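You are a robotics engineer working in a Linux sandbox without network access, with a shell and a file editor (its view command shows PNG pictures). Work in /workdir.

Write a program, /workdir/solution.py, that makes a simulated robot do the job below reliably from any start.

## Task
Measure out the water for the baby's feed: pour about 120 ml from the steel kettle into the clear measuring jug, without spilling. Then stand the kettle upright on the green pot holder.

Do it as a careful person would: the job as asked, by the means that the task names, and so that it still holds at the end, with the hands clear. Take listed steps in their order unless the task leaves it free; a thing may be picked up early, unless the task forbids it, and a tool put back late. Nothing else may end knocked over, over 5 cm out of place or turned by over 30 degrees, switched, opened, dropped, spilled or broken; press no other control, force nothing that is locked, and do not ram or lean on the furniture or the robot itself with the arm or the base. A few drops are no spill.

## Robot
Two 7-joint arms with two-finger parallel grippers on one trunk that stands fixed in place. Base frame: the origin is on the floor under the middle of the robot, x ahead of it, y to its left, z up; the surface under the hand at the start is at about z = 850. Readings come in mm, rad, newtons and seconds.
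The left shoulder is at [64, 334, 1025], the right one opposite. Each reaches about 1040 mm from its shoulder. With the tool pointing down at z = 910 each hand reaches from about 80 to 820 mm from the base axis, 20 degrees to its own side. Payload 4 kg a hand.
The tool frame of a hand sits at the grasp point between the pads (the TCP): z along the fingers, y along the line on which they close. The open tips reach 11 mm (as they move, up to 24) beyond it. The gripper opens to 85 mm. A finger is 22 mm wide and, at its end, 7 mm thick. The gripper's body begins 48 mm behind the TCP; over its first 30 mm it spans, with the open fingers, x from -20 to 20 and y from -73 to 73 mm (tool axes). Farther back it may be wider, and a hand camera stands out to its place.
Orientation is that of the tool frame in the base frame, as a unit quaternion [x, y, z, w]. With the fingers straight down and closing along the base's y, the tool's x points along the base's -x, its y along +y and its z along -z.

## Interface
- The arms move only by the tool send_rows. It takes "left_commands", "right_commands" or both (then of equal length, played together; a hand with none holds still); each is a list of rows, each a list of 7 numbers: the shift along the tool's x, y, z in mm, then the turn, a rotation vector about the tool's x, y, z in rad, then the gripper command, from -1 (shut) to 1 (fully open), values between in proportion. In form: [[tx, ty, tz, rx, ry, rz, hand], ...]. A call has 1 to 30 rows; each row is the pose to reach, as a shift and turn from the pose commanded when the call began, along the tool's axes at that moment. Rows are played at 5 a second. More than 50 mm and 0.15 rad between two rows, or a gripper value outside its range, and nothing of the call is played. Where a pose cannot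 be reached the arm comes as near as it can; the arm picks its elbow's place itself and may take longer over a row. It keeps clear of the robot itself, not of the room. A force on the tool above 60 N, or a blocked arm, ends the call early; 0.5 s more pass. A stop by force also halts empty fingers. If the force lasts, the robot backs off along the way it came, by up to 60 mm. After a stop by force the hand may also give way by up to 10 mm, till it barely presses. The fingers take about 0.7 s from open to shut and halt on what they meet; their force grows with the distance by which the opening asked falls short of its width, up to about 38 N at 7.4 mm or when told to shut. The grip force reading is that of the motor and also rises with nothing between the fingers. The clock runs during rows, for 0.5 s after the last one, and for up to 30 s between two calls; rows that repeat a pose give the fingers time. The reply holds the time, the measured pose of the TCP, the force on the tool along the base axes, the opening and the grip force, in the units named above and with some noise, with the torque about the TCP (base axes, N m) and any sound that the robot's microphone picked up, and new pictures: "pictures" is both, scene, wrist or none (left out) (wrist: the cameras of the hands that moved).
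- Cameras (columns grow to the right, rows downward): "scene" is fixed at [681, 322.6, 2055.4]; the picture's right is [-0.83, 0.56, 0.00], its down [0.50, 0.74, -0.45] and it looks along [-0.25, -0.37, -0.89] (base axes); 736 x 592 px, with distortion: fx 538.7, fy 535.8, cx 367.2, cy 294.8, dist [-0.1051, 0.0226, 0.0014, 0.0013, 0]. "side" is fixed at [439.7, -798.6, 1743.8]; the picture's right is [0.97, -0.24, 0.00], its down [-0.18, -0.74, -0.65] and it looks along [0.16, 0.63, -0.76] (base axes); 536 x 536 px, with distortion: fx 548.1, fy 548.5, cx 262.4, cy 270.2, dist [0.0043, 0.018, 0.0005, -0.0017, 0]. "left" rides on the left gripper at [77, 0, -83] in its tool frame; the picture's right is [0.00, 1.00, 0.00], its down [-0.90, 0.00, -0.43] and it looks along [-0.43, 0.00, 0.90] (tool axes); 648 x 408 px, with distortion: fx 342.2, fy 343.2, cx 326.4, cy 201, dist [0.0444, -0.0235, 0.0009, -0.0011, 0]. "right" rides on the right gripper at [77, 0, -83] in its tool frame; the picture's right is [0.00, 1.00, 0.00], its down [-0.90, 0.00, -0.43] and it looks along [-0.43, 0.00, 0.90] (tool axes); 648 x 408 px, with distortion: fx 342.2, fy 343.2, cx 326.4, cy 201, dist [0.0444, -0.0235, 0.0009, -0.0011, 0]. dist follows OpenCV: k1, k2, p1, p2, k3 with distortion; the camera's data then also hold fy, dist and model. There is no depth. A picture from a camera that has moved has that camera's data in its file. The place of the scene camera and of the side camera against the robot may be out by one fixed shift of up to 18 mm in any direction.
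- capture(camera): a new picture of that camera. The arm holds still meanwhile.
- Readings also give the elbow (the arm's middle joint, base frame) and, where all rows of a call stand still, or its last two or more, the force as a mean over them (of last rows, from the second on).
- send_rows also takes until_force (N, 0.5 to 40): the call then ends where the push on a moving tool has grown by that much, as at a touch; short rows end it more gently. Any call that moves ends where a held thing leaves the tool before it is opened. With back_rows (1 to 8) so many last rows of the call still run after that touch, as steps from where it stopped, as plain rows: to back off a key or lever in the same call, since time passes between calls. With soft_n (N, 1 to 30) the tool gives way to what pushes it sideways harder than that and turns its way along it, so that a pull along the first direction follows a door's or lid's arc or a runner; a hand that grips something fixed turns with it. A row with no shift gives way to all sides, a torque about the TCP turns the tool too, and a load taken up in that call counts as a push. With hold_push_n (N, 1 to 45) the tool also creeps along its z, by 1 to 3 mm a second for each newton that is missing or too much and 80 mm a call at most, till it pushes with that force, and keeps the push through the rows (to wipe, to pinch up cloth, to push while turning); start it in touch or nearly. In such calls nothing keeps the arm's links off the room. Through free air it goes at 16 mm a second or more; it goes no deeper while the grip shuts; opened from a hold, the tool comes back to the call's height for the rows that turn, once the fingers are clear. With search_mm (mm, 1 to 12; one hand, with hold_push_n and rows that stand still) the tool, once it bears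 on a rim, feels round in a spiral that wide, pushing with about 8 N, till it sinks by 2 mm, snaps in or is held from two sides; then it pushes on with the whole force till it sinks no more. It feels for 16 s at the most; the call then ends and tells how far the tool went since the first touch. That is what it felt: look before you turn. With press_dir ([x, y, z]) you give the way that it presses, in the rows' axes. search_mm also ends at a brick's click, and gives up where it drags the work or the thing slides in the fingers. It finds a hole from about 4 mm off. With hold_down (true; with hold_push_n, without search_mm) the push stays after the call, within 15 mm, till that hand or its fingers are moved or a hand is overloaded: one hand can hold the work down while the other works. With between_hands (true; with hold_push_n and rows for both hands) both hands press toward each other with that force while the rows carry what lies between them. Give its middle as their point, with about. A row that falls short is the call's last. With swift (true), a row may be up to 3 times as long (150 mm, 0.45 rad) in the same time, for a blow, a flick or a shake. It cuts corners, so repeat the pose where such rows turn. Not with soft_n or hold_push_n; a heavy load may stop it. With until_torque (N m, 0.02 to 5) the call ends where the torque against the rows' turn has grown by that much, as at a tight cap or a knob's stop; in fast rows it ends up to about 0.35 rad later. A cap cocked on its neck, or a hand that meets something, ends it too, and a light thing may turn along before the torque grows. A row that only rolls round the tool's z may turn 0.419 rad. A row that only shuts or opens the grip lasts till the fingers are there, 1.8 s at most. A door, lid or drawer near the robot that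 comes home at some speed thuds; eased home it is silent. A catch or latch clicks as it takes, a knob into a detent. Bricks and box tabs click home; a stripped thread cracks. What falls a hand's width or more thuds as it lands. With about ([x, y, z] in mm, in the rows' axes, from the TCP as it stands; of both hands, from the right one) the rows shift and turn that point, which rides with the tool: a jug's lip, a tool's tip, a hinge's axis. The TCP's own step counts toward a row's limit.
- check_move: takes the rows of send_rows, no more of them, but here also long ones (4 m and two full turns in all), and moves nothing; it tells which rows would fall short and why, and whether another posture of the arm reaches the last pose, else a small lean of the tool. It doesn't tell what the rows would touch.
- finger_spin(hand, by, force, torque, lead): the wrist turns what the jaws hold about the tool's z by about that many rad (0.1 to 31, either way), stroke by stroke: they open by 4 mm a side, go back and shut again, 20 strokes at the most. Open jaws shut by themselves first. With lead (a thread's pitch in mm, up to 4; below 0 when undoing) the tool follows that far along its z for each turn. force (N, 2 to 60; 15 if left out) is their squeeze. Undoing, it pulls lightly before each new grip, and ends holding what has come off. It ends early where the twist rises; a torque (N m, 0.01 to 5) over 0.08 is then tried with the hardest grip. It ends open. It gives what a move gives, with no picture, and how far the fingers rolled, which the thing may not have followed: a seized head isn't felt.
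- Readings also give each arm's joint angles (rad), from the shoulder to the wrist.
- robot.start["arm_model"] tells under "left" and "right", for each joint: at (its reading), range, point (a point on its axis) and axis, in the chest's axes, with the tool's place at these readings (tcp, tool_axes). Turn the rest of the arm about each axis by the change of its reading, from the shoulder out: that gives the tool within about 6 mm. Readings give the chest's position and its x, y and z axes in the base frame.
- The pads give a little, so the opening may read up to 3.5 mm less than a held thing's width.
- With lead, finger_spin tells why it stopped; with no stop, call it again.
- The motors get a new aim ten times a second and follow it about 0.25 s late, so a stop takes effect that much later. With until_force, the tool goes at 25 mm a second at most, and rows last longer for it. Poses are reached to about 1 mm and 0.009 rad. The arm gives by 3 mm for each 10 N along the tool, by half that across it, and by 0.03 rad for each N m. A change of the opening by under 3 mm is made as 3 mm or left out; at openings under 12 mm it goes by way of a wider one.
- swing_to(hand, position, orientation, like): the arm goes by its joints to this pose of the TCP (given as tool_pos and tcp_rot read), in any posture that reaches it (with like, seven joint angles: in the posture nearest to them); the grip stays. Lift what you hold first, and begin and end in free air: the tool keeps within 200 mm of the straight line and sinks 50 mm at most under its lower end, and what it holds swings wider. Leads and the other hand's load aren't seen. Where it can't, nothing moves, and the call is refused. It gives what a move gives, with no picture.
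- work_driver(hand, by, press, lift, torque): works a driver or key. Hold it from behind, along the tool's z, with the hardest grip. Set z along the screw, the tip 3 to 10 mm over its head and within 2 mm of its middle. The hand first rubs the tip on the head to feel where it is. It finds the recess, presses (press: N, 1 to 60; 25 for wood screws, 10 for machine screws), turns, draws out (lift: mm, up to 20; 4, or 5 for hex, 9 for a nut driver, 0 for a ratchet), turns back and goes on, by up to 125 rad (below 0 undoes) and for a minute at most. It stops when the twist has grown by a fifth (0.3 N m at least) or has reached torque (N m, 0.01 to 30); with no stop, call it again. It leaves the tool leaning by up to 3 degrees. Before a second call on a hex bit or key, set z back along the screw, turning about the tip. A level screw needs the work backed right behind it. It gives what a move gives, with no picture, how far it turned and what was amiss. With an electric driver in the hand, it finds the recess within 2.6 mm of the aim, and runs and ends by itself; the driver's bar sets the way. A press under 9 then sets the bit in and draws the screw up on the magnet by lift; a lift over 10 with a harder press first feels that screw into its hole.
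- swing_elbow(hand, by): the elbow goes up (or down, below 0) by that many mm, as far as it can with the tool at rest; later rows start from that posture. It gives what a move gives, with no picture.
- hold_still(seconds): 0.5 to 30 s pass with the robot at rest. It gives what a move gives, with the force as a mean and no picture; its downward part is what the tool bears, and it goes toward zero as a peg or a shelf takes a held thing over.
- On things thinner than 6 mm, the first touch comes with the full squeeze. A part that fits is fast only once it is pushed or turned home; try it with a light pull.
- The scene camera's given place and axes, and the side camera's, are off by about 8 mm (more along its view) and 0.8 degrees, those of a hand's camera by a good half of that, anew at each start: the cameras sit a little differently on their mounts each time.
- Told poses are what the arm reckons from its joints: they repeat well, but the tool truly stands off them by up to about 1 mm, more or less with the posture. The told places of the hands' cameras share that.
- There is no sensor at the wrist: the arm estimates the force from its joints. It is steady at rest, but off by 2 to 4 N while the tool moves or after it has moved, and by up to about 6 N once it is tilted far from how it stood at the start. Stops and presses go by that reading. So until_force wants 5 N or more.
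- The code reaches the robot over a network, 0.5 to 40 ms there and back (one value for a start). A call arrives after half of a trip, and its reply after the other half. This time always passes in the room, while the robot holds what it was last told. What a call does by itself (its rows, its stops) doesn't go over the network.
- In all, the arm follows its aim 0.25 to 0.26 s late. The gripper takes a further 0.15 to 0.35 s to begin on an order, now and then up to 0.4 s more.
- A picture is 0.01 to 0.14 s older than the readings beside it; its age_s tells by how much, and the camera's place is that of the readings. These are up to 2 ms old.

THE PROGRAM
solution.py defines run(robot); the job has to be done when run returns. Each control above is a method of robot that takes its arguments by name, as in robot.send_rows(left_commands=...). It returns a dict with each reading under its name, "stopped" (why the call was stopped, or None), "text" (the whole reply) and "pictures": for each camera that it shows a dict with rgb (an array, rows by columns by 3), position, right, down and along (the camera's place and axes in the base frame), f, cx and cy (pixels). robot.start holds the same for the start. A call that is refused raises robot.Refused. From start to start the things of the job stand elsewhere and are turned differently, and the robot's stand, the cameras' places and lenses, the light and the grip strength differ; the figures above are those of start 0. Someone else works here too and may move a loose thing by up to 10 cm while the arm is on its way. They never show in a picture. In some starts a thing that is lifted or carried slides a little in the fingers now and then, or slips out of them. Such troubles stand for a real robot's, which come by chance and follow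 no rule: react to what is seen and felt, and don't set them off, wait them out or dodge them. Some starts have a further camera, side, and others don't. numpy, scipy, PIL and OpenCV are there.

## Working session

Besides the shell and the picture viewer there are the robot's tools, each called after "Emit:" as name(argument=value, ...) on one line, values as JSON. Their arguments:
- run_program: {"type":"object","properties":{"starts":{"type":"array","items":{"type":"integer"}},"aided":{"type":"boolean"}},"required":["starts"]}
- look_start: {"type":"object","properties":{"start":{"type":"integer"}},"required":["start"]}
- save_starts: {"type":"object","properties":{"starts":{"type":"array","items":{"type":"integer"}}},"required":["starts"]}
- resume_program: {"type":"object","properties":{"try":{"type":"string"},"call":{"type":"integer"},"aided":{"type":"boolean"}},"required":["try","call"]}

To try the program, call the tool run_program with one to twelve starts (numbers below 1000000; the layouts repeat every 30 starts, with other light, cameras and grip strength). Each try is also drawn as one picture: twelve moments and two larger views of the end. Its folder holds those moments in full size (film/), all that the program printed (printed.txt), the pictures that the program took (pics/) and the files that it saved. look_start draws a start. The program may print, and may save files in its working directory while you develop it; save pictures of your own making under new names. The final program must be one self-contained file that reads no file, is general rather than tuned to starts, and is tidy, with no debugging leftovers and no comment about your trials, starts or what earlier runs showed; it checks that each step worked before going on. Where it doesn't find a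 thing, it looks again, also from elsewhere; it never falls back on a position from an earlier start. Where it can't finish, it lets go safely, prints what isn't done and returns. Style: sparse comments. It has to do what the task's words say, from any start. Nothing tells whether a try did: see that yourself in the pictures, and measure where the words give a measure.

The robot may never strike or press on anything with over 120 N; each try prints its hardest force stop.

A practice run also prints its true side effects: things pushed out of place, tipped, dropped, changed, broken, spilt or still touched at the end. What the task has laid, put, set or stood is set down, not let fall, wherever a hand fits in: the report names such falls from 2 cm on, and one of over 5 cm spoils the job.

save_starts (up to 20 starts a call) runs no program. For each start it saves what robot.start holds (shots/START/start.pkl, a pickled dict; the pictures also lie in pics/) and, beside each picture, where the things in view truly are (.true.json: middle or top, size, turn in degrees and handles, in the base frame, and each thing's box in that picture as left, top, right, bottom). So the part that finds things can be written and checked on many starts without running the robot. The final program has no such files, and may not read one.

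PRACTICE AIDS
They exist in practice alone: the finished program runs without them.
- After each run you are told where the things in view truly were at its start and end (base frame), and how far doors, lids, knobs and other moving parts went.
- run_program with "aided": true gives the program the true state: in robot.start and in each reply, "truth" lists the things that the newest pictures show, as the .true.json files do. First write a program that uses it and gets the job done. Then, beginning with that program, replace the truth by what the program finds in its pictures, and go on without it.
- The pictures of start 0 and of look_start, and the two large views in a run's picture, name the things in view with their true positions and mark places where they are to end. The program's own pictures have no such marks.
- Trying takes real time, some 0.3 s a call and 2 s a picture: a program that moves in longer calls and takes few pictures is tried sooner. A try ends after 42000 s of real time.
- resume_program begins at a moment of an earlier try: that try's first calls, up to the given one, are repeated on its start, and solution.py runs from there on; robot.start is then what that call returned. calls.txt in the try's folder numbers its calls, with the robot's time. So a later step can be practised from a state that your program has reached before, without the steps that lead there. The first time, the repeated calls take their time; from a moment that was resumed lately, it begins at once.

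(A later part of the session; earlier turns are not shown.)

```bash
cd /workdir; wc runs/023_start79/printed.txt; grep -v "find " runs/023_start79/printed.txt | cut -c1-210 | head -130
```

```text
  197  3502 15892 runs/023_start79/printed.txt
0.0 #0 > orient
31.6 #6   travel rest right 1 ('0.0', None) 0.0s
40.9 #9   travel rest left 1 ('0.0', None) 0.0s
40.9 #11 > search holder
49.1 #12   travel search right 252 ('0.0', np.float64(4.71238898038469)) 0.1s
50.9 #15 > search jug
53.8 #16   travel search right 420 ('0.0', np.float64(1.0471975511965976)) 0.1s
53.8 #17 > search kettle
58.1 #18   travel search right 220 ('0.0', np.float64(1.3089969389957472)) 0.1s
65.8 #22   travel rest right 1 ('0.0', None) 0.0s
65.8 #24   correction 2 [8.8 1.2 8.8] [-0.2  0.5  0.2]
65.8 #24   correction 3 [ 4.6 -1.3  2.2] [-0.   0.1 -0.5]
65.8 #26 > take_kettle
65.8 #26   plan_grasp 15 3.6 3.8s
83.5 #28   travel take_kettle right 15 ('3.6', ('right', -1, np.float64(0.3839724354387525))) 0.0s
83.5 #28 > reach right
98.3 #38   shut 27.6 24.0
105.5 #43   track 0.79 tilt 16.5 gap 44.0 seen rot [9 0 2] lip [ 2 -22 -3] foot [ 0 8 -2] | true rot [9 1 3] lip [ 6 -20 -2] foot [ 2 12 -2] grip [0. 0. 0.] 1.5s
105.5 #43 > pour
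117.2 #48   travel pour right 19 ('0.6', [0.0, 0]) 0.1s
128.5 #52   travel set_up_gauge left 22 ('1.3', np.float64(1.8325957145940461)) 0.0s
131.0 #54   as seen 0.74 [ 2. -1. -1.] jug [ 358. -513.] -137 err [ 1. -1.  0.]
131.0 #54   glare 0.55
131.0 #56   track 0.63 tilt 0.0 gap 42.4 seen rot [ 6 3 -3] lip [ 3 -7 4] foot [-7 9 0] | true rot [ 4 4 -2] lip [ 6 -8 3] foot [-7 1 -2] grip [-0.  3.  2.] 2.4s
131.0 #56 > put_aside
141.6 #59   travel rest left 1 ('0.0', None) 0.0s
141.6 #59 hook staging_legs AttributeError("'list' object has no attribute 'cost'")
148.3 #61   travel put_aside right 490 ('2.7', [510.0, -380.0, 0.52]) 0.3s
148.3 #61 > land 0
148.3 #63   track 0.57 tilt 0.0 gap 42.4 seen rot [-2 0 -4] lip [ 2 12 0] foot [0 2 0] | true rot [ 0 2 -3] lip [5 9 0] foot [-1 5 -3] grip [-0. 14.  9.] 1.7s
152.6 #66   track 0.69 tilt 0.0 gap 42.4 seen rot [0 0 0] lip [ 0 -3 0] foot [-1 -1 0] | true rot [1 1 2] lip [ 3 -5 -2] foot [-1 1 -4] grip [-2. 17. 10.] 1.7s
158.5 #67 STOP send_rows stopped in row 13 (right hand): the force on the tool changed by as much as was asked; the commanded pose now lies on the row's line, as far along as 
158.5 #68   released; tool z 1194.5 969.8
166.1 #71 > search kettle
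167.9 #72   travel search right 383 ('0.0', np.float64(1.8325957145940461)) 0.1s
167.9 #73 > take_kettle
167.9 #73   plan_grasp 20 2.7 5.1s
177.1 #74   travel take_kettle right 20 ('2.7', ('right', -1, np.float64(0.20943951023931956))) 0.0s
177.1 #74 > reach right
192.3 #84   shut 27.6 23.6
198.4 #89   track 0.56 tilt 1.2 gap 30.8 seen rot [ 0 -1 -1] lip [0 3 1] foot [3 2 3] | true rot [0 0 0] lip [ 3 2 -1] foot [ 3 3 -1] grip [0. 0. 0.] 1.8s
198.4 #89 > pour
204.3 #91   travel pour right 21 ('0.7', [6.02, 0]) 0.2s
212.0 #94   travel set_up_gauge left 39 ('1.3', np.float64(1.8325957145940461)) 0.1s
214.5 #96   as seen 0.87 [ 2. -0. -3.] jug [ 358. -513.] -137 err [ 1. -1.  0.]
214.5 #96   glare 0.56
214.5 #98   track 0.64 tilt 5.0 gap 34.0 seen rot [4 0 0] lip [ 2 -5 2] foot [0 8 2] | true rot [2 2 0] lip [ 5 -4 3] foot [-1 4 0] grip [0. 0. 0.] 2.8s
214.5 #98 > seek_flow left
221.8 #101   speckle 0.017
221.8 #101   speckle 0.017
221.8 #103   track 0.67 tilt 20.0 gap 34.0 seen rot [ 1 0 -1] lip [-1 4 2] foot [-3 5 1] | true rot [-1 2 -1] lip [2 4 4] foot [-2 0 0] grip [-1.  1. -0.] 3.0s
226.3 #105   speckle 0.017
226.3 #107   track 0.60 tilt 24.0 gap 34.0 seen rot [-2 2 1] lip [-2 2 3] foot [-6 -2 -2] | true rot [-2 2 -1] lip [2 6 2] foot [-1 -1 -1] grip [-1.  1. -0.] 2.5s
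230.2 #109   speckle 0.016
230.2 #111   track 0.68 tilt 28.0 gap 34.0 seen rot [-1 2 0] lip [-4 2 2] foot [-8 -1 -3] | true rot [-1 1 -1] lip [2 5 3] foot [-1 0 -1] grip [-1.  1. -0.] 2.6s
234.2 #113   speckle 0.016
234.2 #115   track 0.66 tilt 29.9 gap 34.0 seen rot [0 2 0] lip [ 1 -5 3] foot [-3 -5 -3] | true rot [ 0 2 -1] lip [ 7 -3 4] foot [ 4 -4 0] grip [ 4. -1.  3.] 2.8s
238.4 #117   speckle 0.016
238.4 #119   track 0.58 tilt 31.8 gap 34.0 seen rot [ 0 0 -1] lip [0 1 0] foot [ 0 -1 1] | true rot [ 0 -1 -1] lip [5 2 1] foot [7 0 3] grip [4. 4. 9.] 2.2s
242.1 #121   speckle 0.015
242.1 #123   track 0.55 tilt 35.8 gap 34.0 seen rot [-1 -2 -2] lip [-1 3 -4] foot [ 2 -2 0] | true rot [ 0 0 -1] lip [5 3 2] foot [6 0 3] grip [4. 4. 9.] 3.0s
246.3 #125   speckle 0.016
246.3 #127   track 0.52 tilt 39.8 gap 34.0 seen rot [ 0 -1 -1] lip [-2 1 -4] foot [ 0 -1 0] | true rot [-1 0 0] lip [5 1 3] foot [ 5 -1 3] grip [4. 4. 9.] 2.9s
250.7 #129   speckle 0.016
250.7 #131   track 0.52 tilt 42.6 gap 33.2 seen rot [ 1 -1 -3] lip [-3 4 -5] foot [-1 2 -1] | true rot [-1 0 0] lip [5 0 2] foot [ 5 -2 3] grip [4. 4. 9.] 2.4s
254.8 #133   speckle 0.016
254.8 #135   track 0.50 tilt 44.1 gap 30.8 seen rot [ 0 0 -1] lip [ 0 7 -1] foot [ 0 5 -1] | true rot [-1 1 1] lip [8 6 7] foot [6 3 3] grip [ 7. 12.  6.] 2.8s
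259.1 #137   speckle 0.016
259.1 #139   track 0.40 tilt 46.2 gap 29.6 seen rot [-2 2 1] lip [3 8 8] foot [0 3 2] | true rot [-1 1 0] lip [9 7 7] foot [7 4 3] grip [ 7. 12.  6.] 2.9s
263.4 #141   speckle 0.017
263.4 #143   track 0.39 tilt 48.3 gap 28.4 seen rot [-2 3 0] lip [ 0 9 11] foot [-3 3 1] | true rot [-1 2 1] lip [ 6 5 10] foot [4 3 4] grip [ 7. 12.  6.] 3.0s
267.8 #145   speckle 0.015
267.8 #147   track 0.39 tilt 50.3 gap 27.2 seen rot [-2 4 1] lip [-1 8 12] foot [-4 3 0] | true rot [-1 2 1] lip [ 6 5 10] foot [4 3 3] grip [ 7. 12.  6.] 2.9s
272.2 #149   speckle 0.015
272.2 #151   track 0.36 tilt 50.4 gap 25.6 seen rot [ 0 2 -2] lip [ 3 13 9] foot [ 1 10 3] | true rot [-1 2 0] lip [8 5 8] foot [6 4 2] grip [ 7. 12.  6.] 3.0s
276.6 #153   speckle 0.015
276.6 #155   track 0.40 tilt 51.6 gap 24.4 seen rot [ 0 2 -2] lip [ 3 13 8] foot [ 2 10 3] | true rot [-1 2 1] lip [8 5 8] foot [7 3 2] grip [ 7. 12.  6.] 2.5s
280.6 #157   speckle 0.016
280.6 #159   track 0.44 tilt 52.7 gap 23.2 seen rot [ 0 2 -4] lip [ 3 16 10] foot [ 1 11 2] | true rot [-1 2 1] lip [8 6 9] foot [6 3 2] grip [ 7. 12.  6.] 2.3s
284.3 #161   speckle 0.015
284.3 #163   track 0.38 tilt 54.5 gap 23.2 seen rot [-1 1 4] lip [-2 -8 2] foot [-3 -6 -3] | true rot [0 0 4] lip [ 4 -12  1] foot [ 4 -6 -1] grip [ 1.  8. 10.] 2.9s
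288.3 #165   speckle 0.015
288.3 #167   track 0.41 tilt 57.0 gap 23.2 seen rot [-1 2 3] lip [-5 -6 2] foot [-6 -4 -7] | true rot [0 0 4] lip [ 5 -12  0] foot [ 5 -6 0] grip [ 1.  8. 10.] 2.3s
291.9 #169   speckle 0.016
291.9 #171   track 0.58 tilt 58.6 gap 22.8 seen rot [-4 -6 16] lip [ 10 -37 -8] foot [ 11 -26 10] | true rot [ 0 -1 4] lip [ 7 -11 -2] foot [ 7 -6 1] grip [ 1.  8. 10.] 2.0s
297.6 #173   speckle 0.016
297.6 #175   track 0.57 tilt 66.1 gap 22.8 seen rot [-7 2 -4] lip [-1 7 14] foot [ -3 -19  6] | true rot [-4 7 -8] lip [-6 15 14] foot [-8 -6 -9] grip [  1. -10.   3.] 1.7s
301.4 #177   speckle 0.016
301.4 #179   track 0.59 tilt 66.2 gap 22.8 seen rot [ 2 2 -6] lip [-5 15 2] foot [-5 14 -4] | true rot [ 2 5 -4] lip [-6 9 2] foot [ -7 10 -16] grip [-7.  5.  4.] 1.9s
304.9 #181   speckle 0.015
304.9 #183   track 0.60 tilt 66.0 gap 22.4 seen rot [-2 2 5] lip [ -4 -10  6] foot [-4 -9 -2] | true rot [0 6 1] lip [-7 -5 6] foot [ -9 -3 -15] grip [-5.  8.  4.] 2.7s
309.0 #185   speckle 0.039
309.0 #185 > sip left
312.5 #188   READ -1 ml at 59.4
312.5 #190   track 0.47 tilt 59.4 gap 22.4 seen rot [-3 4 4] lip [-8 -6 2] foot [-10 -10 -12] | true rot [ 2 4 -3] lip [-3 4 -1] foot [ -5  7 -13] grip [-5.  4.  6.] 2.1s
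323.2 #195   READ -1 ml at 57.1
323.2 #197   track 0.50 tilt 57.1 gap 22.4 seen rot [ -3 -10 13] lip [ 15 -34 -22] foot [ 17 -22 11] | true rot [ 4 0 -6] lip [5 8 0] foot [ 5 13 1] grip [ 3. -2. 13.] 2.3s
334.0 #202   READ -1 ml at 59.0
334.0 #204   track 0.43 tilt 59.0 gap 22.8 seen rot [ 0 -6 9] lip [ 9 -33 -7] foot [ 10 -21 11] | true rot [ 3 11 -16] lip [-5 29 32] foot [-14 23 -5] grip [  5. -13.   1.] 2.0s
344.0 #209   READ -1 ml at 61.6
344.0 #211   track 0.38 tilt 61.6 gap 23.6 seen rot [ 3 -5 6] lip [ 0 -5 -3] foot [ 0 15 14] | true rot [ 1 19 -21] lip [-13 47 51] foot [-31 33 -14] grip [  1. -11.  -8.] 2.5s
354.7 #216   READ -1 ml at 63.5
354.7 #218   track 0.40 tilt 63.5 gap 24.0 seen rot [-1 0 2] lip [ -3 -11  0] foot [ -3 -12  1] | true rot [ 0 19 -19] lip [-16 42 51] foot [-32 28 -16] grip [  1. -11.  -8.] 2.4s
366.0 #223   READ -1 ml at 64.6
366.0 #225   track 0.43 tilt 64.6 gap 24.0 seen rot [-1 0 6] lip [ -4 -23  1] foot [ -4 -17 -1] | true rot [ -1 19 -18] lip [-18 41 50] foot [-32 24 -17] grip [  1. -11.  -8.] 2.2s
376.7 #230   READ -1 ml at 66.0
376.7 #232   track 0.40 tilt 66.0 gap 24.4 seen rot [-2 2 -6] lip [-9 16 12] foot [-10  1  4] | true rot [ -1 22 -20] lip [-20 48 60] foot [-37 30 -17] grip [  3. -10. -11.] 2.6s
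387.3 #237   READ -1 ml at 67.8
387.3 #239   track 0.45 tilt 67.8 gap 24.8 seen rot [-1 5 2] lip [-13 -9 11] foot [-13 -11 -5] | true rot [ -2 23 -19] lip [-23 44 60] foot [-39 26 -19] grip [  3. -10. -11.] 2.0s
397.4 #244   READ -1 ml at 64.8
397.4 #246   track 0.46 tilt 64.8 gap 24.8 seen rot [-2 0 2] lip [-2 -6 -1] foot [-2 -8 -1] | true rot [ -1 19 -19] lip [-15 48 50] foot [-29 30 -18] grip [ 5. -6. -9.] 2.1s
407.4 #251   READ -1 ml at 66.5
407.4 #253   track 0.45 tilt 66.5 gap 24.8 seen rot [-1 2 1] lip [-3 -8 0] foot [-3 -8 -6] | true rot [ 0 21 -20] lip [-17 47 51] foot [-31 31 -20] grip [  6.  -6. -10.] 2.5s
417.9 #258   READ -1 ml at 67.3
417.9 #260   track 0.57 tilt 67.3 gap 25.2 seen rot [ 4  3 -10] lip [-2 17 16] foot [-2 16 6] | true rot [ 1 20 -20] lip [-18 49 54] foot [-30 37 -15] grip [10. -2. -6.] 2.2s
429.2 #265   READ -1 ml at 66.2
429.2 #267   track 0.61 tilt 66.2 gap 24.8 seen rot [-1 1 2] lip [ -4  3 -12] foot [ -4  3 -14] | true rot [ -3 15 -13] lip [-14 46 27] foot [-22 23 -25] grip [ 1. 12. -4.] 1.8s
439.3 #272   READ -1 ml at 67.2
439.3 #274   track 0.59 tilt 67.2 gap 24.8 seen rot [ 0 3 -7] lip [-9 15 4] foot [-9 6 -7] | true rot [ -3 15 -15] lip [-12 41 41] foot [-19 19 -11] grip [14.  3.  0.] 2.9s
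450.7 #279   READ -1 ml at 65.1
450.7 #281   track 0.63 tilt 65.1 gap 24.0 seen rot [-4 0 1] lip [ 0 10 -5] foot [ 0 -1 -5] | true rot [ -4  9 -11] lip [ 1 41 29] foot [-4 17 -4] grip [18. 15.  2.] 3.1s
462.0 #286   READ -1 ml at 65.4
462.0 #288   track 0.53 tilt 65.4 gap 23.2 seen rot [-2 0 -8] lip [-3 20 2] foot [-4 4 0] | true rot [ -2 10 -14] lip [ 0 35 36] foot [-5 14 0] grip [23.  6.  5.] 3.1s
473.5 #293   READ -1 ml at 66.0
473.5 #295   track 0.56 tilt 66.0 gap 22.0 seen rot [-6 2 3] lip [-2 4 1] foot [ -3 -12 -5] | true rot [-4 10 -8] lip [ 5 30 31] foot [ 0 8 -4] grip [22. 21.  3.] 3.2s
485.3 #300   READ -1 ml at 66.2
485.3 #302   track 0.59 tilt 66.2 gap 22.4 seen rot [0 0 2] lip [ 1 -7 6] foot [ 1 -6 5] | true rot [ 0 11 -10] lip [ 2 23 43] foot [-6 11 5] grip [27. 12. 12.] 3.1s
496.8 #307   READ -1 ml at 68.5
496.8 #309   track 0.43 tilt 68.5 gap 22.4 seen rot [7 2 9] lip [ -4 -46 19] foot [ -7 -10  9] | true rot [ -1 11 -11] lip [12 38 63] foot [-12 11 22] grip [28. 13. 15.] 3.2s
509.3 #314   READ -1 ml at 74.4
```

```bash
cd /workdir; cat src/c_find.py; cat src/g_body.py
```

```text
def hand_correction(picture, tool):
    """A hand camera's true offset, along its own axes, from where the open fingers show."""
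    view = View(picture)
    finger = np.concatenate([polyline(corners, pieces, 5) for corners, pieces in (
        ([(11, 44.5, 8.7), (11, 44.5, -26.5)], 3), ([(11, 49.5, -26.5), (11, 49.5, -3)], 2),
        ([(11, 49.5, -3), (11, 49.5, 8.7), (11, 42.6, 8.7), (-10.5, 42.6, 8.7), (-10.5, 42.6, -13)], 1),
        ([(11, 44.5, -26.5), (11, 49.5, -26.5)], 1))])
    strokes = placed(tool, np.concatenate([finger, (finger * [1, -1, 1])[:, ::-1]]))
    always_light = np.arange(20) % 10 < 5

    def score(offsets, blur=0.8):
        step = view.contrast(strokes - (offsets @ view.axes.T)[:, None, None], blur)[0]
        return np.where(always_light, step, np.abs(step)).mean(-1)

    offsets = np.array(list(product(np.arange(-14.0, 15), np.arange(-14.0, 15), np.arange(-20.0, 21, 2))))
    best = offsets[np.argsort(-score(offsets, 1.5))[:8]]
    offset, match = max((climb(score, o, np.array([0.5, 0.5, 1]), 4) for o in best), key=lambda fit: fit[1])
    return np.r_[offset * (match > 0.45), 0, 0, 0]


def fixed_correction(view, sightings):
    """A fixed camera's true offset and turn, from pairs of points: as it sees them, and as a hand's camera does."""
    rows, wanted = [np.diag([1 / 10] * 3 + [1 / 0.01] * 3)], [np.zeros(6)]
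    for pair in sightings:
        seen, point = (np.array(pair) - view.eye) @ view.axes
        across = (np.eye(3) - np.outer(unit(seen), unit(seen))) / 2.5
        rows.append(across @ np.hstack([np.eye(3), np.cross(np.eye(3), point).T]))
        wanted.append(across @ point)
    return np.linalg.lstsq(np.vstack(rows), np.concatenate(wanted), rcond=None)[0]


# ---------------------------------------------------------------- finding the things

class Outline:
    """How a thing shows, in its own frame: z up from the middle of its foot, x towards its handle.

    Each line is (strokes, weight of a step, weight of a ridge, the side from which it can be seen).
    The flanks are those of a cone through two circles (radius, height).
    """

    def __init__(self, lines, cone, strong, image="light", grain=0.0):
        self.strokes = np.concatenate([line[0] for line in lines])
        self.step, self.ridge, side = (np.concatenate([[line[i]] * len(line[0]) for line in lines]) for i in (1, 2, 3))
        self.middles = self.strokes.mean(1)
        self.normals = np.where((side == "wall")[:, None], unit(self.middles * [1, 1, 0]) + 0.15 * Z, Z)
        self.cone, self.strong, self.image, self.grain = cone, strong, image, grain

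    def flanks(self, eye):
        (r0, z0), (r1, z1) = self.cone
        radius = r0 + (r1 - r0) * (eye[:, 2] - z0) / (z1 - z0)
        half = np.arccos(np.clip(radius / np.linalg.norm(eye[:, :2], axis=1), -1, 1))
        out = heading(bearing(eye)[:, None] + half[:, None] * [1, -1])[:, :, None, None]
        t = np.stack([spaced(3), spaced(3)[:, ::-1]])
        return ((r0 + t * (r1 - r0)) * out + (z0 + t * (z1 - z0)) * Z).reshape(len(eye), 6, 3, 3)

    def match(self, view, poses, blur):
        """How well the picture agrees with the thing at each of these poses, at most 1."""
        eye = ((view.eye - poses[0])[:, None] @ poses[1])[:, 0]
        facing = np.clip(8 * (unit(eye[:, None] - self.middles) * self.normals).sum(-1), 0, 1)
        strokes = placed(poses, self.strokes.reshape(-1, 3)).reshape(len(eye), -1, 3, 3)
        step, ridge, seen = view.contrast(strokes, blur, self.strong, self.image)
        weights = self.step + self.ridge
        total = (facing * (self.step * step + self.ridge * ridge)).sum(1)
        possible = (facing * weights * (0.4 + 0.6 * seen)).sum(1)
        if self.cone:
            strokes = placed(poses, self.flanks(eye).reshape(len(eye), -1, 3)).reshape(len(eye), -1, 3, 3)
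            step, _, seen = view.contrast(strokes, blur, self.strong, self.image)
            total += np.maximum(step, -0.5 * step).sum(1)
            possible += (0.4 + 0.6 * seen).sum(1)
        return total / np.maximum(possible, 0.4 * weights.sum())


JUG_FLOOR = 4.5
GOOD_MATCH = {"kettle": 0.38, "jug": 0.4, "holder": 0.45}
MIDDLE = {"kettle": 150, "jug": 80, "holder": 8}
OUTLINES = {
    "kettle": Outline([
        (arc(47, 185, 29, 331, 12), 0, 1.5, "top"),
        (polyline([(41.5, -22.5, 185), (37.5, -8, 185), (37.5, 8, 185), (41.5, 22.5, 185)]), 0, 1.5, "top"),
        (polyline([(-57, 27, 178), (-82, 0, 178), (-57, -27, 178)]), 0, 1, "top"),
        (polyline([(-13, 21, 185), (-13, -21, 185), (-32, -21, 185), (-32, 21, 185), (-13, 21, 185)]), 0.5, 0, "top"),
        (arc(85.5, 12, 14, 346, 12), 1, 0, "wall"),
        (arc(58.5, 163.5, 337, 207, 4), 1, 0, "wall"), (arc(58.5, 163.5, 153, 23, 4), 1, 0, "wall"),
        (polyline([(84, -18.5, 14), (61, -21, 163)], 3), 1, 0, "wall"),
        (polyline([(61, 21, 163), (84, 18.5, 14)], 3), 1, 0, "wall")], ((84, 15), (60, 160)), 0.3),
    "jug": Outline([
        (arc(59, 145, 0, 140, 6), 0, 1, "top"), (arc(59, 145, 220, 360, 6), 0, 1, "top"),
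        (arc(59, 145, 140, 220, 6, 11.5), 0, 1, "top"),
        (arc(48.5, 5.5, 0, 360, 10), 0.7, 0, "top"), (arc(45.5, JUG_FLOOR, 0, 360, 10), 0, 0.5, "top"),
        (polyline([(62, -12, 137), (90, -12, 135)]), 1, 0, "top"),
        (polyline([(90, 12, 135), (62, 12, 137)]), 1, 0, "top")], ((47, 10), (57, 135)), 0.05),
    "holder": Outline([
        (polyline([(-70, -91, 8), (70, -91, 8)], 4) @ rot_z(turn).T, 1, 0, "top")
        for turn in np.arange(4) * np.pi / 2], None, 0.08, "green", 14)}


def peaks(points, scores, spacing, count):
    points, found = points[np.argsort(-scores)[:40 * count]], []
    while len(points) and len(found) < count:
        found.append(points[0])
        points = points[apart(points, points[0]) > spacing]
    return np.array(found)


def find(view, name, around, radius, height=0.0, allowed=None):
    """The best place (x, y, yaw) for the thing within this radius, and its match."""
    outline = OUTLINES[name]
    pixel = np.linalg.norm(view.eye - standing(around, 100)[0]) / view.focal[0]
    step = max(1.7 * pixel, outline.grain, 2)
    coarse = round(0.62 * step / pixel, 1)

    def score(places, blur):
        return np.concatenate([outline.match(view, standing(places[i:i + 1500], height), blur)
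                               for i in range(0, len(places), 1500)])

    span = np.arange(-radius, radius + 1, step)
    offsets = plane(span, span).reshape(-1, 3) * [1, 1, 0]
    places = around + offsets[np.linalg.norm(offsets, axis=1) <= radius]
    places = places[np.any([view.covers(view.project(standing(places, h)[0])) for h in (0, 90, 180)], 0)]
    if allowed:
        places = places[allowed(places)]
    if not len(places):
        return np.asarray(around, float), 0.0
    scores = np.max([score(places + turn * Z, coarse) for turn in ((0, 0.5, 1) if outline.grain else (0,))], 0)
    nudges = np.array(list(product((-0.6 * step, 0, 0.6 * step), (-0.6 * step, 0, 0.6 * step), np.arange(48) * 7.5 * DEG)))
    places = (peaks(places, scores, 3 * step, 40)[:, None] + nudges).reshape(-1, 3)
    fits, steps = [], np.array([step / 3, step / 3, 0.04])
    for place in peaks(places, score(places, coarse), 2 * step, 5):
        for blur in (coarse, 0.9):
            turned = place + np.arange(0, 2 * np.pi, 0.06)[:, None] * Z
            place, match = climb(lambda p: score(p, blur), turned[score(turned, blur).argmax()], steps, 4)
        fits.append((place, match))
    return max(fits, key=lambda fit: fit[1])


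def track(views, expected):
    """The pose of the held kettle, which may have slid and turned in the jaws, and its best match in a view."""
    spread, random = np.r_[5, 9, 11, np.array([6, 7, 7]) * DEG], np.random.default_rng(0)
    pixels = [np.linalg.norm(view.eye - placed(expected, KETTLE_CENTRE[None])[0]) / view.focal[0] for view in views]

    def poses(changes):
        turn = Rotation.from_rotvec(changes[:, 3:] * spread[3:]).as_matrix()
        return compose(expected, (GRIP_POINT + changes[:, :3] * spread[:3] - turn @ GRIP_POINT, turn))

    def matches(changes, blur):
        return np.array([OUTLINES["kettle"].match(view, poses(changes), round(max(blur / pixel, 1), 1))
                         for view, pixel in zip(views, pixels)])

    def score(changes, blur):
        return matches(changes, blur).sum(0) - 0.004 * (changes ** 2).sum(1)

    fits = []
    for width in (0.3, 0.7, 1.1, 1.4):
        changes = random.normal(0, width, (2500, 6))
        for blur in (4, 3, 3, 2.5, 2, 2, 1.5, 1.5, 1, 1, 1, 1):
            best = changes[np.argsort(-score(changes, blur))[:30]]
            changes = np.concatenate([best, random.multivariate_normal(best[:10].mean(0), 1.3 * np.cov(best.T), 500)])
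        fits.append(best[0])
    change = fits[score(np.array(fits), 1).argmax()][None]
    return tuple(part[0] for part in poses(change)), matches(change, 1).max()


# ---------------------------------------------------------------- driving the robot

OPEN, SHUT = 85.0, 0.0


class Body:
    """The robot, with its latest readings and what each hand was last told."""

    def __init__(self, robot):
        self.robot, self.readings = robot, dict(robot.start)
        self.aim = {hand: self.tool(hand) for hand in SHOULDER}
        self.opening = dict.fromkeys(SHOULDER, OPEN)
        self.fixed = [camera for camera in ("scene", "side") if camera in robot.start["pictures"]]
        self.correction = {hand: hand_correction(robot.start["pictures"][hand], self.tool(hand)) for hand in SHOULDER}
        self.correction.update(scene=np.zeros(6), side=np.zeros(6))

    def tool(self, hand):
        return (np.array(self.readings[hand + "_tool_pos"], float),
                Rotation.from_quat(self.readings[hand + "_tcp_rot"]).as_matrix())

    def joints(self, hand):
        return np.array(self.readings[hand + "_joint angles"], float)

    def gap(self, hand):
        return self.readings[hand + "_finger_gap"]

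    def view(self, camera):
        view = View(self.robot.capture(camera=camera)["pictures"][camera], self.correction[camera])
        if camera in SHOULDER:
            view.mask_fingers(self.tool(camera), self.gap(camera))
        return view

    def fixed_views(self):
        return [self.view(camera) for camera in self.fixed]

    def wait(self, seconds):
        self.readings.update(self.robot.hold_still(seconds=seconds))

    def finish(self, hand, reply, goal):
        """Takes in a reply; returns why the hand did not get to its goal, or None."""
        self.readings.update(reply)
        fault = reply["stopped"] or next((key for key in reply if "out of reach" in key), None)
        self.aim[hand] = self.tool(hand) if fault else goal
        return "the arm gives way" if np.linalg.norm(self.tool(hand)[0] - self.aim[hand][0]) > 20 else fault

    def rows(self, hand, points, frames, **options):
        for i in range(0, len(points), 30):
            shift, frame = compose(inverse(self.aim[hand]), (points[i:i + 30], frames[i:i + 30]))
            grip = np.full(len(shift), self.opening[hand] / 42.5 - 1)
            rows = np.column_stack([shift, Rotation.from_matrix(frame).as_rotvec(), grip]).tolist()
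            reply = self.robot.send_rows(**{hand + "_commands": rows}, **options)
            fault = self.finish(hand, reply, (points[i:i + 30][-1], frames[i:i + 30][-1]))
            if fault:
                return fault

    def try_move(self, hand, *poses, step=25, turn=0.07, **options):
        return self.rows(hand, *path_through([self.aim[hand], *poses], step, turn), **options)

    def move(self, hand, *poses, **options):
        fault = self.try_move(hand, *poses, **options)
        if fault:
            raise Trouble(f"the {hand} hand's move ended early ({fault})")

    def grip(self, hand, opening, rows=4):
        self.opening[hand] = opening
        self.try_move(hand, *[self.aim[hand]] * rows)

    def swing(self, hand, trail, stride):
        """Follows the joint angles of a trail, in hops short enough to keep close to it."""
        done = 0
        while done < len(trail) - 1:
            far = np.abs(trail[done + 2:] - trail[done]).max(1) > stride
            done += 1 + np.r_[far, True].argmax()
            point, frame = forward(hand, trail[done])[0]
            try:
                reply = self.robot.swing_to(hand=hand, position=point.tolist(), like=trail[done].tolist(),
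                                            orientation=Rotation.from_matrix(frame).as_quat().tolist())
            except self.robot.Refused as refusal:
                return str(refusal)
            fault = self.finish(hand, reply, (point, frame))
            if fault or np.abs(self.joints(hand) - trail[done]).max() > 0.5 + 2 * (abs(trail[done, 5]) < 0.2):
                return fault or "the arm took another posture"
```

```bash
cd /workdir; cat dev/lib.py; cat src/b_view.py; cat src/d_level.py
```

```text
import sys,pickle,time,glob,json
sys.path.insert(0,'/workdir')
for f in sorted(glob.glob('/workdir/src/[a-y]_*.py')): exec(compile(open(f).read(),f,'exec'))
from show import truth
np.set_printoptions(precision=2,suppress=True,linewidth=170)
def start(s): return pickle.load(open(f'/workdir/shots/{s}/start.pkl','rb'))
def places(T):
    k,j,p=T.get('electric kettle'),T.get('measuring jug'),T.get('pot holder'); out=[]
    for t,d in((k,27.5),(j,14.5),(p,0)):
        if t is None: out.append(None); continue
        a=t['yaw']*DEG; out.append(np.r_[np.array(t['centre'][:2])-(d*heading(a)[:2] if d else 9.5*heading(a+np.pi/2)[:2]),a])
    return out
def gam(im,g=.7): return (255*(np.clip(im,0,255)/255.)**g).astype(np.uint8)
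def savepng(n,im): cv2.imwrite(n,np.ascontiguousarray(im[...,::-1]))
def tile(ims,cols,out='/workdir/pics/m.png'):
    ims=[np.dstack([i]*3) if i.ndim==2 else i for i in ims]
    h=max(i.shape[0] for i in ims); w=max(i.shape[1] for i in ims); o=np.zeros((h*((len(ims)+cols-1)//cols),w*cols,3),np.uint8)
    for k,i in enumerate(ims): o[k//cols*h:k//cols*h+i.shape[0],k%cols*w:k%cols*w+i.shape[1]]=i
    savepng(out,o)
def label(im,t): 
    im=np.ascontiguousarray(im); cv2.putText(im,str(t),(3,14),0,.5,(255,255,0),1); return im
def room_of(s):
    room=Room()
    for n,p in zip(('kettle','jug','holder'),places(truth(s))): room.put(n,p)
    room.survey([View(start(s)['pictures']['scene'])]); return room
def why(room,hand,trail,ignore=('kettle',)):
    B=arm_balls(hand,trail); out={}
    h=B[...,2]-COUNTER; g=h-ARM_RADII; out['counter']=(int(g.min()),*map(int,np.unravel_index(g.argmin(),g.shape)))
    for n,L in room.layers.items():
        if n in ignore: continue
        for d,top in L:
            g=np.hypot(lookup(d,B),np.maximum(h-top,0))-ARM_RADII
            out[f'{n}{top}']=(int(g.min()),*map(int,np.unravel_index(g.argmin(),g.shape)))
    sl=np.minimum(trail-JOINT_MIN,JOINT_MAX-trail)
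    return {k:v for k,v in out.items() if v[0]<45},'slack',sl.min(0),'q6',np.abs(trail[:,5]).min().round(2),'stride',np.abs(np.diff(trail,axis=0)).max().round(2),'E',B[:,17,2].min().round()
def tool_of(r,h): return np.array(r[h+'_tool_pos'],float),Rotation.from_quat(r[h+'_tcp_rot']).as_matrix()
def draw(v,pts,box=None,z=3,g=.7,col=(255,0,0),im=None):
    uv=v.project(pts).reshape(-1,2)
    if box is None:
        ok=uv[v.covers(uv)]; lo=np.maximum(ok.min(0)-15,0).astype(int); hi=(ok.max(0)+15).astype(int); box=(*lo,*hi)
    c=cv2.resize(gam(v.rgb if im is None else im,g)[box[1]:box[3],box[0]:box[2]],None,fx=z,fy=z,interpolation=cv2.INTER_CUBIC)
    for p in (uv-box[:2]+.5)*z-.5: cv2.circle(c,(int(round(p[0])),int(round(p[1]))),1,col,-1)
    return c
def grid(im,r1,r2,s,step=20):
    im=np.ascontiguousarray(im).copy()
    for x in range(int(np.ceil(r1[0]/step)*step),int(r1[1]),step):
        u=int(round((x-r1[0])/s)); im[::5,u]=(255,255,0); cv2.putText(im,str(x),(u+1,10),0,.35,(255,0,0))
    for y in range(int(np.ceil(r2[0]/step)*step),int(r2[1]),step):
        v=min(int(round((r2[1]-y)/s)),im.shape[0]-1); im[v,::5]=(255,255,0); cv2.putText(im,str(y),(1,v-1),0,.35,(255,0,0))
    return im
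def ortho(v,o,e1,e2,r1,r2,s=.5,g=.7,step=20):
    a=np.arange(r1[0],r1[1],s); b=np.arange(r2[1],r2[0],-s)
    uv=v.project(o+a[None,:,None]*e1+b[:,None,None]*e2).astype(np.float32)
    im=gam(cv2.remap(v.rgb,uv[...,0],uv[...,1],cv2.INTER_CUBIC),g)
    return grid(im,r1,r2,s,step) if step else im
def log(run): return pickle.load(open(glob.glob(f'/workdir/runs/{run:03d}_*/log.pkl')[0],'rb'))
def views(run):
    L=log(run); st=L[0][2]; m={h:calibrate(st['pictures'][h],tool_of(st,h)) for h in OTHER}; m.update(scene=np.zeros(3),side=np.zeros(3)); out=[]; last=dict(st)
    for t,n,r,T in L:
        if n=='capture':
            (c,p),=r['pictures'].items(); v=View(p,m[c]); v.tag,v.cam,v.T,v.r,v.run=t,c,T,dict(last),run; v.now={x['name'] for x in r.get('truth',[])}; out.append(v)
        else: last.update(r)
    return out
def torques(h,q,load=0,moment=None):
    (p,R),pts,ax=forward(h,q); S,E,W=pts[0],pts[3],pts[5]; u,f,z=unit(E-S),unit(W-E),R[:,2]
    ms=[(1.1636,S+100*u,1),(1.1636,S+328*u,2),(.93,E+75*f,3),(.678,E+272*f,4),(.678,W+45*z,5),(.5,W+136*z,6),(1.05,W+217*z,6),(load/9.81,p,6)]
    return np.array([sum(np.dot(ax[j],np.cross((c-pts[j])/1000,-9.81*m*Z)) for m,c,k in ms if k>=j) for j in range(7)])
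def log(run,s='*'): return pickle.load(open(glob.glob(f'/workdir/runs/{run:03d}_start{s}/log.pkl')[0],'rb'))
def views(run,s='*'):
    L=log(run,s); st=L[0][2]; m={h:calibrate(st['pictures'][h],tool_of(st,h)) for h in OTHER}; m.update(scene=np.zeros(3),side=np.zeros(3)); out=[]; last=dict(st)
    for t,n,r,T in L:
        if n=='capture':
            (c,p),=r['pictures'].items(); v=View(p,m[c]); v.tag,v.cam,v.T,v.r,v.run=t,c,T,dict(last),(run,s); v.now={x['name']:x for x in r.get('truth',[])}; out.append(v)
        else: last.update(r)
    return out

def log(run,s='*'):
    L=pickle.load(open(glob.glob(f'/workdir/runs/{run:03d}_start{s}/log.pkl')[0],'rb'))
    for x in L:
        for p in x[2].get('pictures',{}).values():
            if isinstance(p['rgb'],bytes): p['rgb']=cv2.imdecode(np.frombuffer(p['rgb'],np.uint8),1)
    return L
def unwrapj(v,jug,s=.2,rng=(-70,70),zs=(-6,42),im=None,da=.5):
    foot=standing(jug)[0]; a0=bearing(v.eye-foot); a=a0+np.arange(*rng,da)*DEG; z=np.arange(zs[1],zs[0],-s)
    P=foot+(46.5+.07*(z[:,None,None]-3.5))*heading(a)+z[:,None,None]*Z
    uv=v.project(P).astype(np.float32); return cv2.remap(v.rgb if im is None else im,uv[...,0],uv[...,1],cv2.INTER_CUBIC)
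def stretch(im):
    im=im.astype(float); lo,hi=np.percentile(im,(1,99.5)); return np.clip((im-lo)/(hi-lo)*255,0,255).astype(np.uint8)

def views(run,s='*',tags=None):
    import os
    d=glob.glob(f'/workdir/runs/{run:03d}_start{s}')[0]; L=pickle.load(open(d+'/log.pkl','rb')); st=L[0][2]
    def dec(p):
        if isinstance(p['rgb'],bytes): p['rgb']=cv2.imdecode(np.frombuffer(p['rgb'],np.uint8),1)
        return p
    if not os.path.exists(d+'/mount.pkl'): pickle.dump({h:hand_correction(dec(st['pictures'][h]),tool_of(st,h)) for h in OTHER},open(d+'/mount.pkl','wb'))
    m={h:np.r_[x,0,0,0][:6] for h,x in pickle.load(open(d+'/mount.pkl','rb')).items()}; m.update(scene=np.zeros(6),side=np.zeros(6)); out=[]; last=dict(st)
    for t,n,r,T in L:
        if n=='capture':
            if tags and t not in tags: continue
            (c,p),=r['pictures'].items(); v=View(dec(p),m[c]); v.tag,v.cam,v.T,v.r,v.run=t,c,T,dict(last),(run,s); v.now={x['name']:x for x in r.get('truth',[])}; out.append(v)
            if c in OTHER: v.mask_fingers(tool_of(last,c),last[c+'_finger_gap'])
        else: last.update(r)
    return out
R20=[(20,s) for s in (0,2,7,15,21,26)]
def allviews(runs,*tags): return [v for r in runs for v in views(*r,tags)]
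from scipy.optimize import least_squares
exec(open('/workdir/dev/aid.py').read().split('from scipy.optimize import least_squares')[1].split('def hook')[0])
NAMES=('kettle','jug','holder')
def overlay(v,name,pose,z=2,size=None):
    o=OUTLINES[name]; eye=((v.eye-pose[0])@pose[1])[None]
    f=(unit(eye-o.middles)*o.normals).sum(-1)>0.05
    S=o.strokes[f].reshape(-1,3)
    if o.cone: S=np.r_[S,o.flanks(eye).reshape(-1,3)]
    P=placed(pose,S); uv=v.project(P); ok=uv[v.covers(uv)]
    if not len(ok): return np.zeros((50,50,3),np.uint8)
    lo=np.maximum(ok.min(0)-15,0).astype(int); hi=(ok.max(0)+15).astype(int)
    if size: z=size/max(hi-lo)
    return draw(v,P,(*lo,*hi),z)
def perr(name,p,t):
    d=p-t; d[2]=(wrap(4*d[2])/4 if name=='holder' else wrap(d[2]))/DEG; return d.round(1)
def posediff(e,t):
    d=compose(inverse(e),t); P=np.array([LIP,[0,0,0],GRIP_POINT])
    w=placed(d,P)-P
    return 'rot %s lip %s foot %s grip %s'%((Rotation.from_matrix(d[1]).as_rotvec()/DEG).round().astype(int),*w.round().astype(int))
def pviews(run,s):
    """the gauge's views: before, last of seek, sips, final"""
    d=glob.glob(f'/workdir/runs/{run:03d}_start{s}')[0]; L=pickle.load(open(d+'/log.pkl','rb')); out=[]; last={}
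    for i,(t,n,r,T) in enumerate(L):
        if n!='capture': last.update(r); continue
        (c,p),=r['pictures'].items()
        if c in OTHER and (t in('pour/locate','pour/set_up_gauge') or t.endswith('watch')):
            p=dict(p); p['rgb']=cv2.imdecode(np.frombuffer(p['rgb'],np.uint8),1); v=View(p,r['job']['corr'][c]); v.mask_fingers(tool_of(last,c),last[c+'_finger_gap'])
            v.tag,v.i,v.T,v.jug,v.clock=t,i,T,r['job']['places'].get('jug'),last['clock']
            if not t.endswith('watch'): out=[]
            out.append(v)
    return out
def pours():
    """(name, jug, [before, dry..., wet...]) as light views, cached"""
    import os
    out=[]
    for d in sorted(glob.glob('/workdir/runs/02[0-9]_*')+glob.glob('/workdir/runs/0[3-9][0-9]_*')):
        run,s=int(d.split('/')[-1][:3]),int(d.split('start')[-1]); f=d+'/pour.pkl'
        if not os.path.exists(d+'/log.pkl'): continue
        if not os.path.exists(f):
            if run==20:
                V=views(20,s,('empty','seek','sip','poured'))
                if not V: continue
                jug=places(V[0].T)[1]; jug=find(V[0],'jug',jug,30)[0]
                W=[V[0]]+[v for v in V if v.tag=='seek'][-2:]+[v for v in V if v.tag in('sip','poured')]
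            else:
                V=pviews(run,s); seek=[v for v in V if 'seek' in v.tag]
                if not seek: pickle.dump(None,open(f,'wb')); continue
                jug=V[-1].jug; W=[V[0]]+seek[-2:]+[v for v in V[1:] if 'seek' not in v.tag]
            pickle.dump((jug,[({**v.picture,'rgb':cv2.imencode('.png',v.rgb)[1].tobytes()},v.eye,v.axes,v.tag) for v in W]),open(f,'wb'))
        x=pickle.load(open(f,'rb'))
        if x is None: continue
        W=[]
        for p,e,a,t in x[1]:
            v=View({**p,'rgb':cv2.imdecode(np.frombuffer(p['rgb'],np.uint8),1)}); v.eye,v.axes,v.tag=e,a,t; W.append(v)
        out.append((f'{run}/{s}',x[0],W))
    return out


# ---------------------------------------------------------------- pictures

class View:
    """A picture, the pose of its camera, and the filtered images that the searches use."""

    def __init__(self, picture, correction=np.zeros(6)):
        self.picture, self.rgb = picture, np.asarray(picture["rgb"])
        axes = np.column_stack([picture[k] for k in ("right", "down", "along")]).astype(float)
        self.eye = np.asarray(picture["position"], float) + axes @ correction[:3]
        self.axes = axes @ Rotation.from_rotvec(correction[3:]).as_matrix()
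        self.focal = float(picture["f"]), float(picture.get("fy", picture["f"]))
        self.centre = float(picture["cx"]), float(picture["cy"])
        self.dist = [float(k) for k in picture.get("dist", np.zeros(5))]
        self.light = np.log(self.rgb.mean(2, dtype=np.float32) + 12)
        red, green, blue = np.moveaxis(np.log(self.rgb + np.float32(12)), 2, 0)
        self.green = np.clip(green - np.maximum(red, blue), 0.05, 0.25)
        self.blurred, self.open = {}, np.pad(np.ones(np.subtract(self.light.shape, 4), np.uint8), 2)

    def project(self, points):
        x, y, z = (self.axes.T @ (points - self.eye).reshape(-1, 3).T).astype(np.float32)
        x, y = x / np.maximum(z, 1), y / np.maximum(z, 1)
        r2 = np.minimum(x * x + y * y, 2.2)
        k1, k2, p1, p2, k3 = self.dist
        stretch = 1 + r2 * (k1 + r2 * (k2 + r2 * k3)) + 2 * (p2 * x + p1 * y)
        u = (x * stretch + p2 * r2) * self.focal[0] + self.centre[0]
        v = (y * stretch + p1 * r2) * self.focal[1] + self.centre[1]
        return np.stack([np.where(r2 < 2.19, u, -1000), v], -1).reshape(*np.shape(points)[:-1], 2)

    def covers(self, pixels):
        return self.sample(self.open, pixels) > 0

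    def mask_fingers(self, tool, gap):
        for side in (1, -1):
            for part in finger_parts(gap):
                pixels = self.project(placed(tool, part * [1, side, 1]))
                cv2.fillConvexPoly(self.open, cv2.convexHull(pixels[pixels[:, 0] > -999].astype(np.int32)), 0)

    def sample(self, image, pixels):
        flat = pixels.reshape(-1, 2).astype(np.float32)
        grid = np.pad(flat, ((0, -len(flat) % 512), (0, 0))).reshape(-1, 512, 2)
        values = cv2.remap(image, grid, None, cv2.INTER_LINEAR, borderMode=cv2.BORDER_REPLICATE)
        return values.reshape(-1, *image.shape[2:])[:len(flat)].reshape(pixels.shape[:-1] + image.shape[2:])

    def contrast(self, strokes, blur, strong=0.3, image="light"):
        """Step and ridge across strokes (..., m, 3) and whether they are in view, each as a mean along the stroke.

        The step is positive where the stroke's left side, as seen by the camera, is the lighter one.
        """
        if (image, blur) not in self.blurred:
            self.blurred[image, blur] = cv2.GaussianBlur(getattr(self, image), (0, 0), blur)
        pixels = self.project(strokes)
        aside = unit(pixels[..., -1:, ::-1] - pixels[..., :1, ::-1]) * np.float32([1, -1]) * float(0.6 + 1.2 * blur)
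        left, middle, right = self.sample(self.blurred[image, blur], np.stack([pixels + aside, pixels, pixels - aside]))
        step, ridge = left - right, middle - (left + right) / 2 - np.abs(left - right) / 4
        seen = self.covers(pixels)
        mean = np.full(seen.shape[-1], 1 / seen.shape[-1], np.float32)
        return (np.tanh(step / strong) * seen) @ mean, (np.tanh(2 * ridge / strong) * seen) @ mean, seen @ mean


def finger_parts(gap):
    """The corners of a finger's pad and of its linkage, in the tool's frame."""
    tip = 24 - 13 * (gap / 85) ** 2
    pad = np.array(list(product((-12, 12), (gap / 2 - 1, gap / 2 + 9), (tip - 40, tip))))
    links = np.array(list(product((-19, 19), (gap / 2 - 3, gap / 2 + 24), (tip - 42,))))
    return pad, np.concatenate([links, np.array(list(product((-19, 19), (8, 62), (-52,))))])


def spaced(pieces, m=3):
    return ((np.arange(pieces * m) + 0.5) / (pieces * m)).reshape(pieces, m, 1)


def polyline(corners, pieces=1, m=3):
    corners = np.array(corners, float)
    return np.concatenate([a + spaced(pieces, m) * (b - a) for a, b in zip(corners, corners[1:])])


def arc(radius, height, first, last, pieces, spout=0.0):
    angle = first + spaced(pieces) * (last - first)
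    return (radius + spout * np.exp(-((angle - 180) / 19) ** 2)) * heading(angle[..., 0] * DEG) + height * Z


def climb(score, guess, steps, rounds=6):
    """Pattern search for the best score, which is computed for many guesses at once."""
    moves = np.array(list(product((0, -1, 1), repeat=len(guess)))) * steps
    for _ in range(rounds):
        for _ in range(4):
            scores = score(guess + moves)
            guess = guess + moves[scores.argmax()]
            if not scores.argmax():
                break
        moves = moves / 2
    return guess, scores.max()


def plane(xs, ys, height=0.0):
    return np.stack(np.broadcast_arrays(xs[:, None], ys[None, :], COUNTER + height), -1)


ML_PER_MM = 6.9


def jug_as_seen(view, place):
    """The jug's pose near this place as the view has it, which takes up the camera's small errors, and its match."""
    frame = standing(place)[1]

    def score(feet, blur):
        return OUTLINES["jug"].match(view, (feet, np.broadcast_to(frame, (len(feet), 3, 3))), blur)

    feet = standing(place)[0] + np.array(list(product(np.arange(-12.0, 13, 2), repeat=3)))
    feet = feet[np.argsort(-score(feet, 1.4))[:10]]
    foot, match = max((climb(lambda f: score(f, 0.9), foot, np.ones(3), 3) for foot in feet), key=lambda fit: fit[1])
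    return (foot, frame), match


class Gauge:
    """Reads the water in the jug from a camera at rest: what is added shows as a band on the near wall."""

    def __init__(self, before, jug, ml):
        self.before, self.ml = before, ml
        self.pose, self.match = jug_as_seen(before, jug)
        self.found = self.match > 0.3 and np.linalg.norm(self.pose[0] - standing(jug)[0]) < 13
        floor = self.pose[0] + JUG_FLOOR * Z
        self.depths = np.arange(-9, 36, 0.25)
        depth = self.depths[:, None, None] + ml / ML_PER_MM
        around = heading(bearing(before.eye - floor) + np.linspace(-42, 42, 43) * DEG)
        self.wall = floor + (46.5 + 0.07 * depth) * around + depth * Z
        self.floor = floor + plane(*[np.arange(-40.0, 41)] * 2, -COUNTER)

    def jug_in_place(self, view):
        return OUTLINES["jug"].match(view, (self.pose[0][None], self.pose[1][None]), 0.9)[0] > 0.3 * self.match

    def glare(self, counter):
        """How much lighter it is behind the band than at these points of the counter."""
        view = self.before
        pixels = view.project(counter)
        usual = view.sample(view.light, pixels)[view.covers(pixels)]
        behind = view.sample(view.light, view.project(self.wall[36:110]))
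        return np.percentile(behind, 85) - np.percentile(usual, 25) if len(usual) else 0.0

    def change(self, view, points):
        now, then = (v.sample(v.light, v.project(points)) for v in (view, self.before))
        return now - then

    def speckle(self, view):
        """How much the jug's floor has changed in fine detail, as it does with the first drops."""
        change = self.change(view, self.floor)
        fine = cv2.GaussianBlur(change, (0, 0), 0.9) - cv2.GaussianBlur(change, (0, 0), 4)
        return np.percentile(np.abs(fine[apart(self.floor, self.pose[0]) < 39]), 97)

    def band(self, change):
        """The (contrast, thickness) of the widest plateau with sharp edges all along the wall."""
        step = np.roll(change, -6, 0) - np.roll(change, 6, 0)
        profile = np.median(change, 1)
        rise, fall = np.percentile(step, 30, axis=1), np.percentile(-step, 30, axis=1)
        slope = np.gradient(profile)
        bottom = np.where(np.abs(self.depths + 1) < 5, rise, -1).argmax()
        bottom += slope[bottom - 4:bottom + 5].argmax() - 4
        for top in range(len(profile) - 13, bottom + 6, -1):
            if slope[top] == slope[top - 6:top + 7].min():
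                lowest = profile[min(bottom + 5, top - 4):top - 3].min() - profile[top + 6:top + 12].mean()
                contrast = min(rise[bottom], fall[top], 1.5 * lowest)
                if contrast > max(0.05, 0.25 * rise[bottom]):
                    return contrast, self.depths[top] - self.depths[bottom]
        return 0.0, 0.0

    def read(self, view):
        """The water in the jug, or None if no band shows."""
        change = cv2.GaussianBlur(self.change(view, self.wall), (0, 0), 1.5)
        contrast, thickness = max(self.band(change), self.band(-change))
        return self.ml + ML_PER_MM * thickness if contrast else None
```

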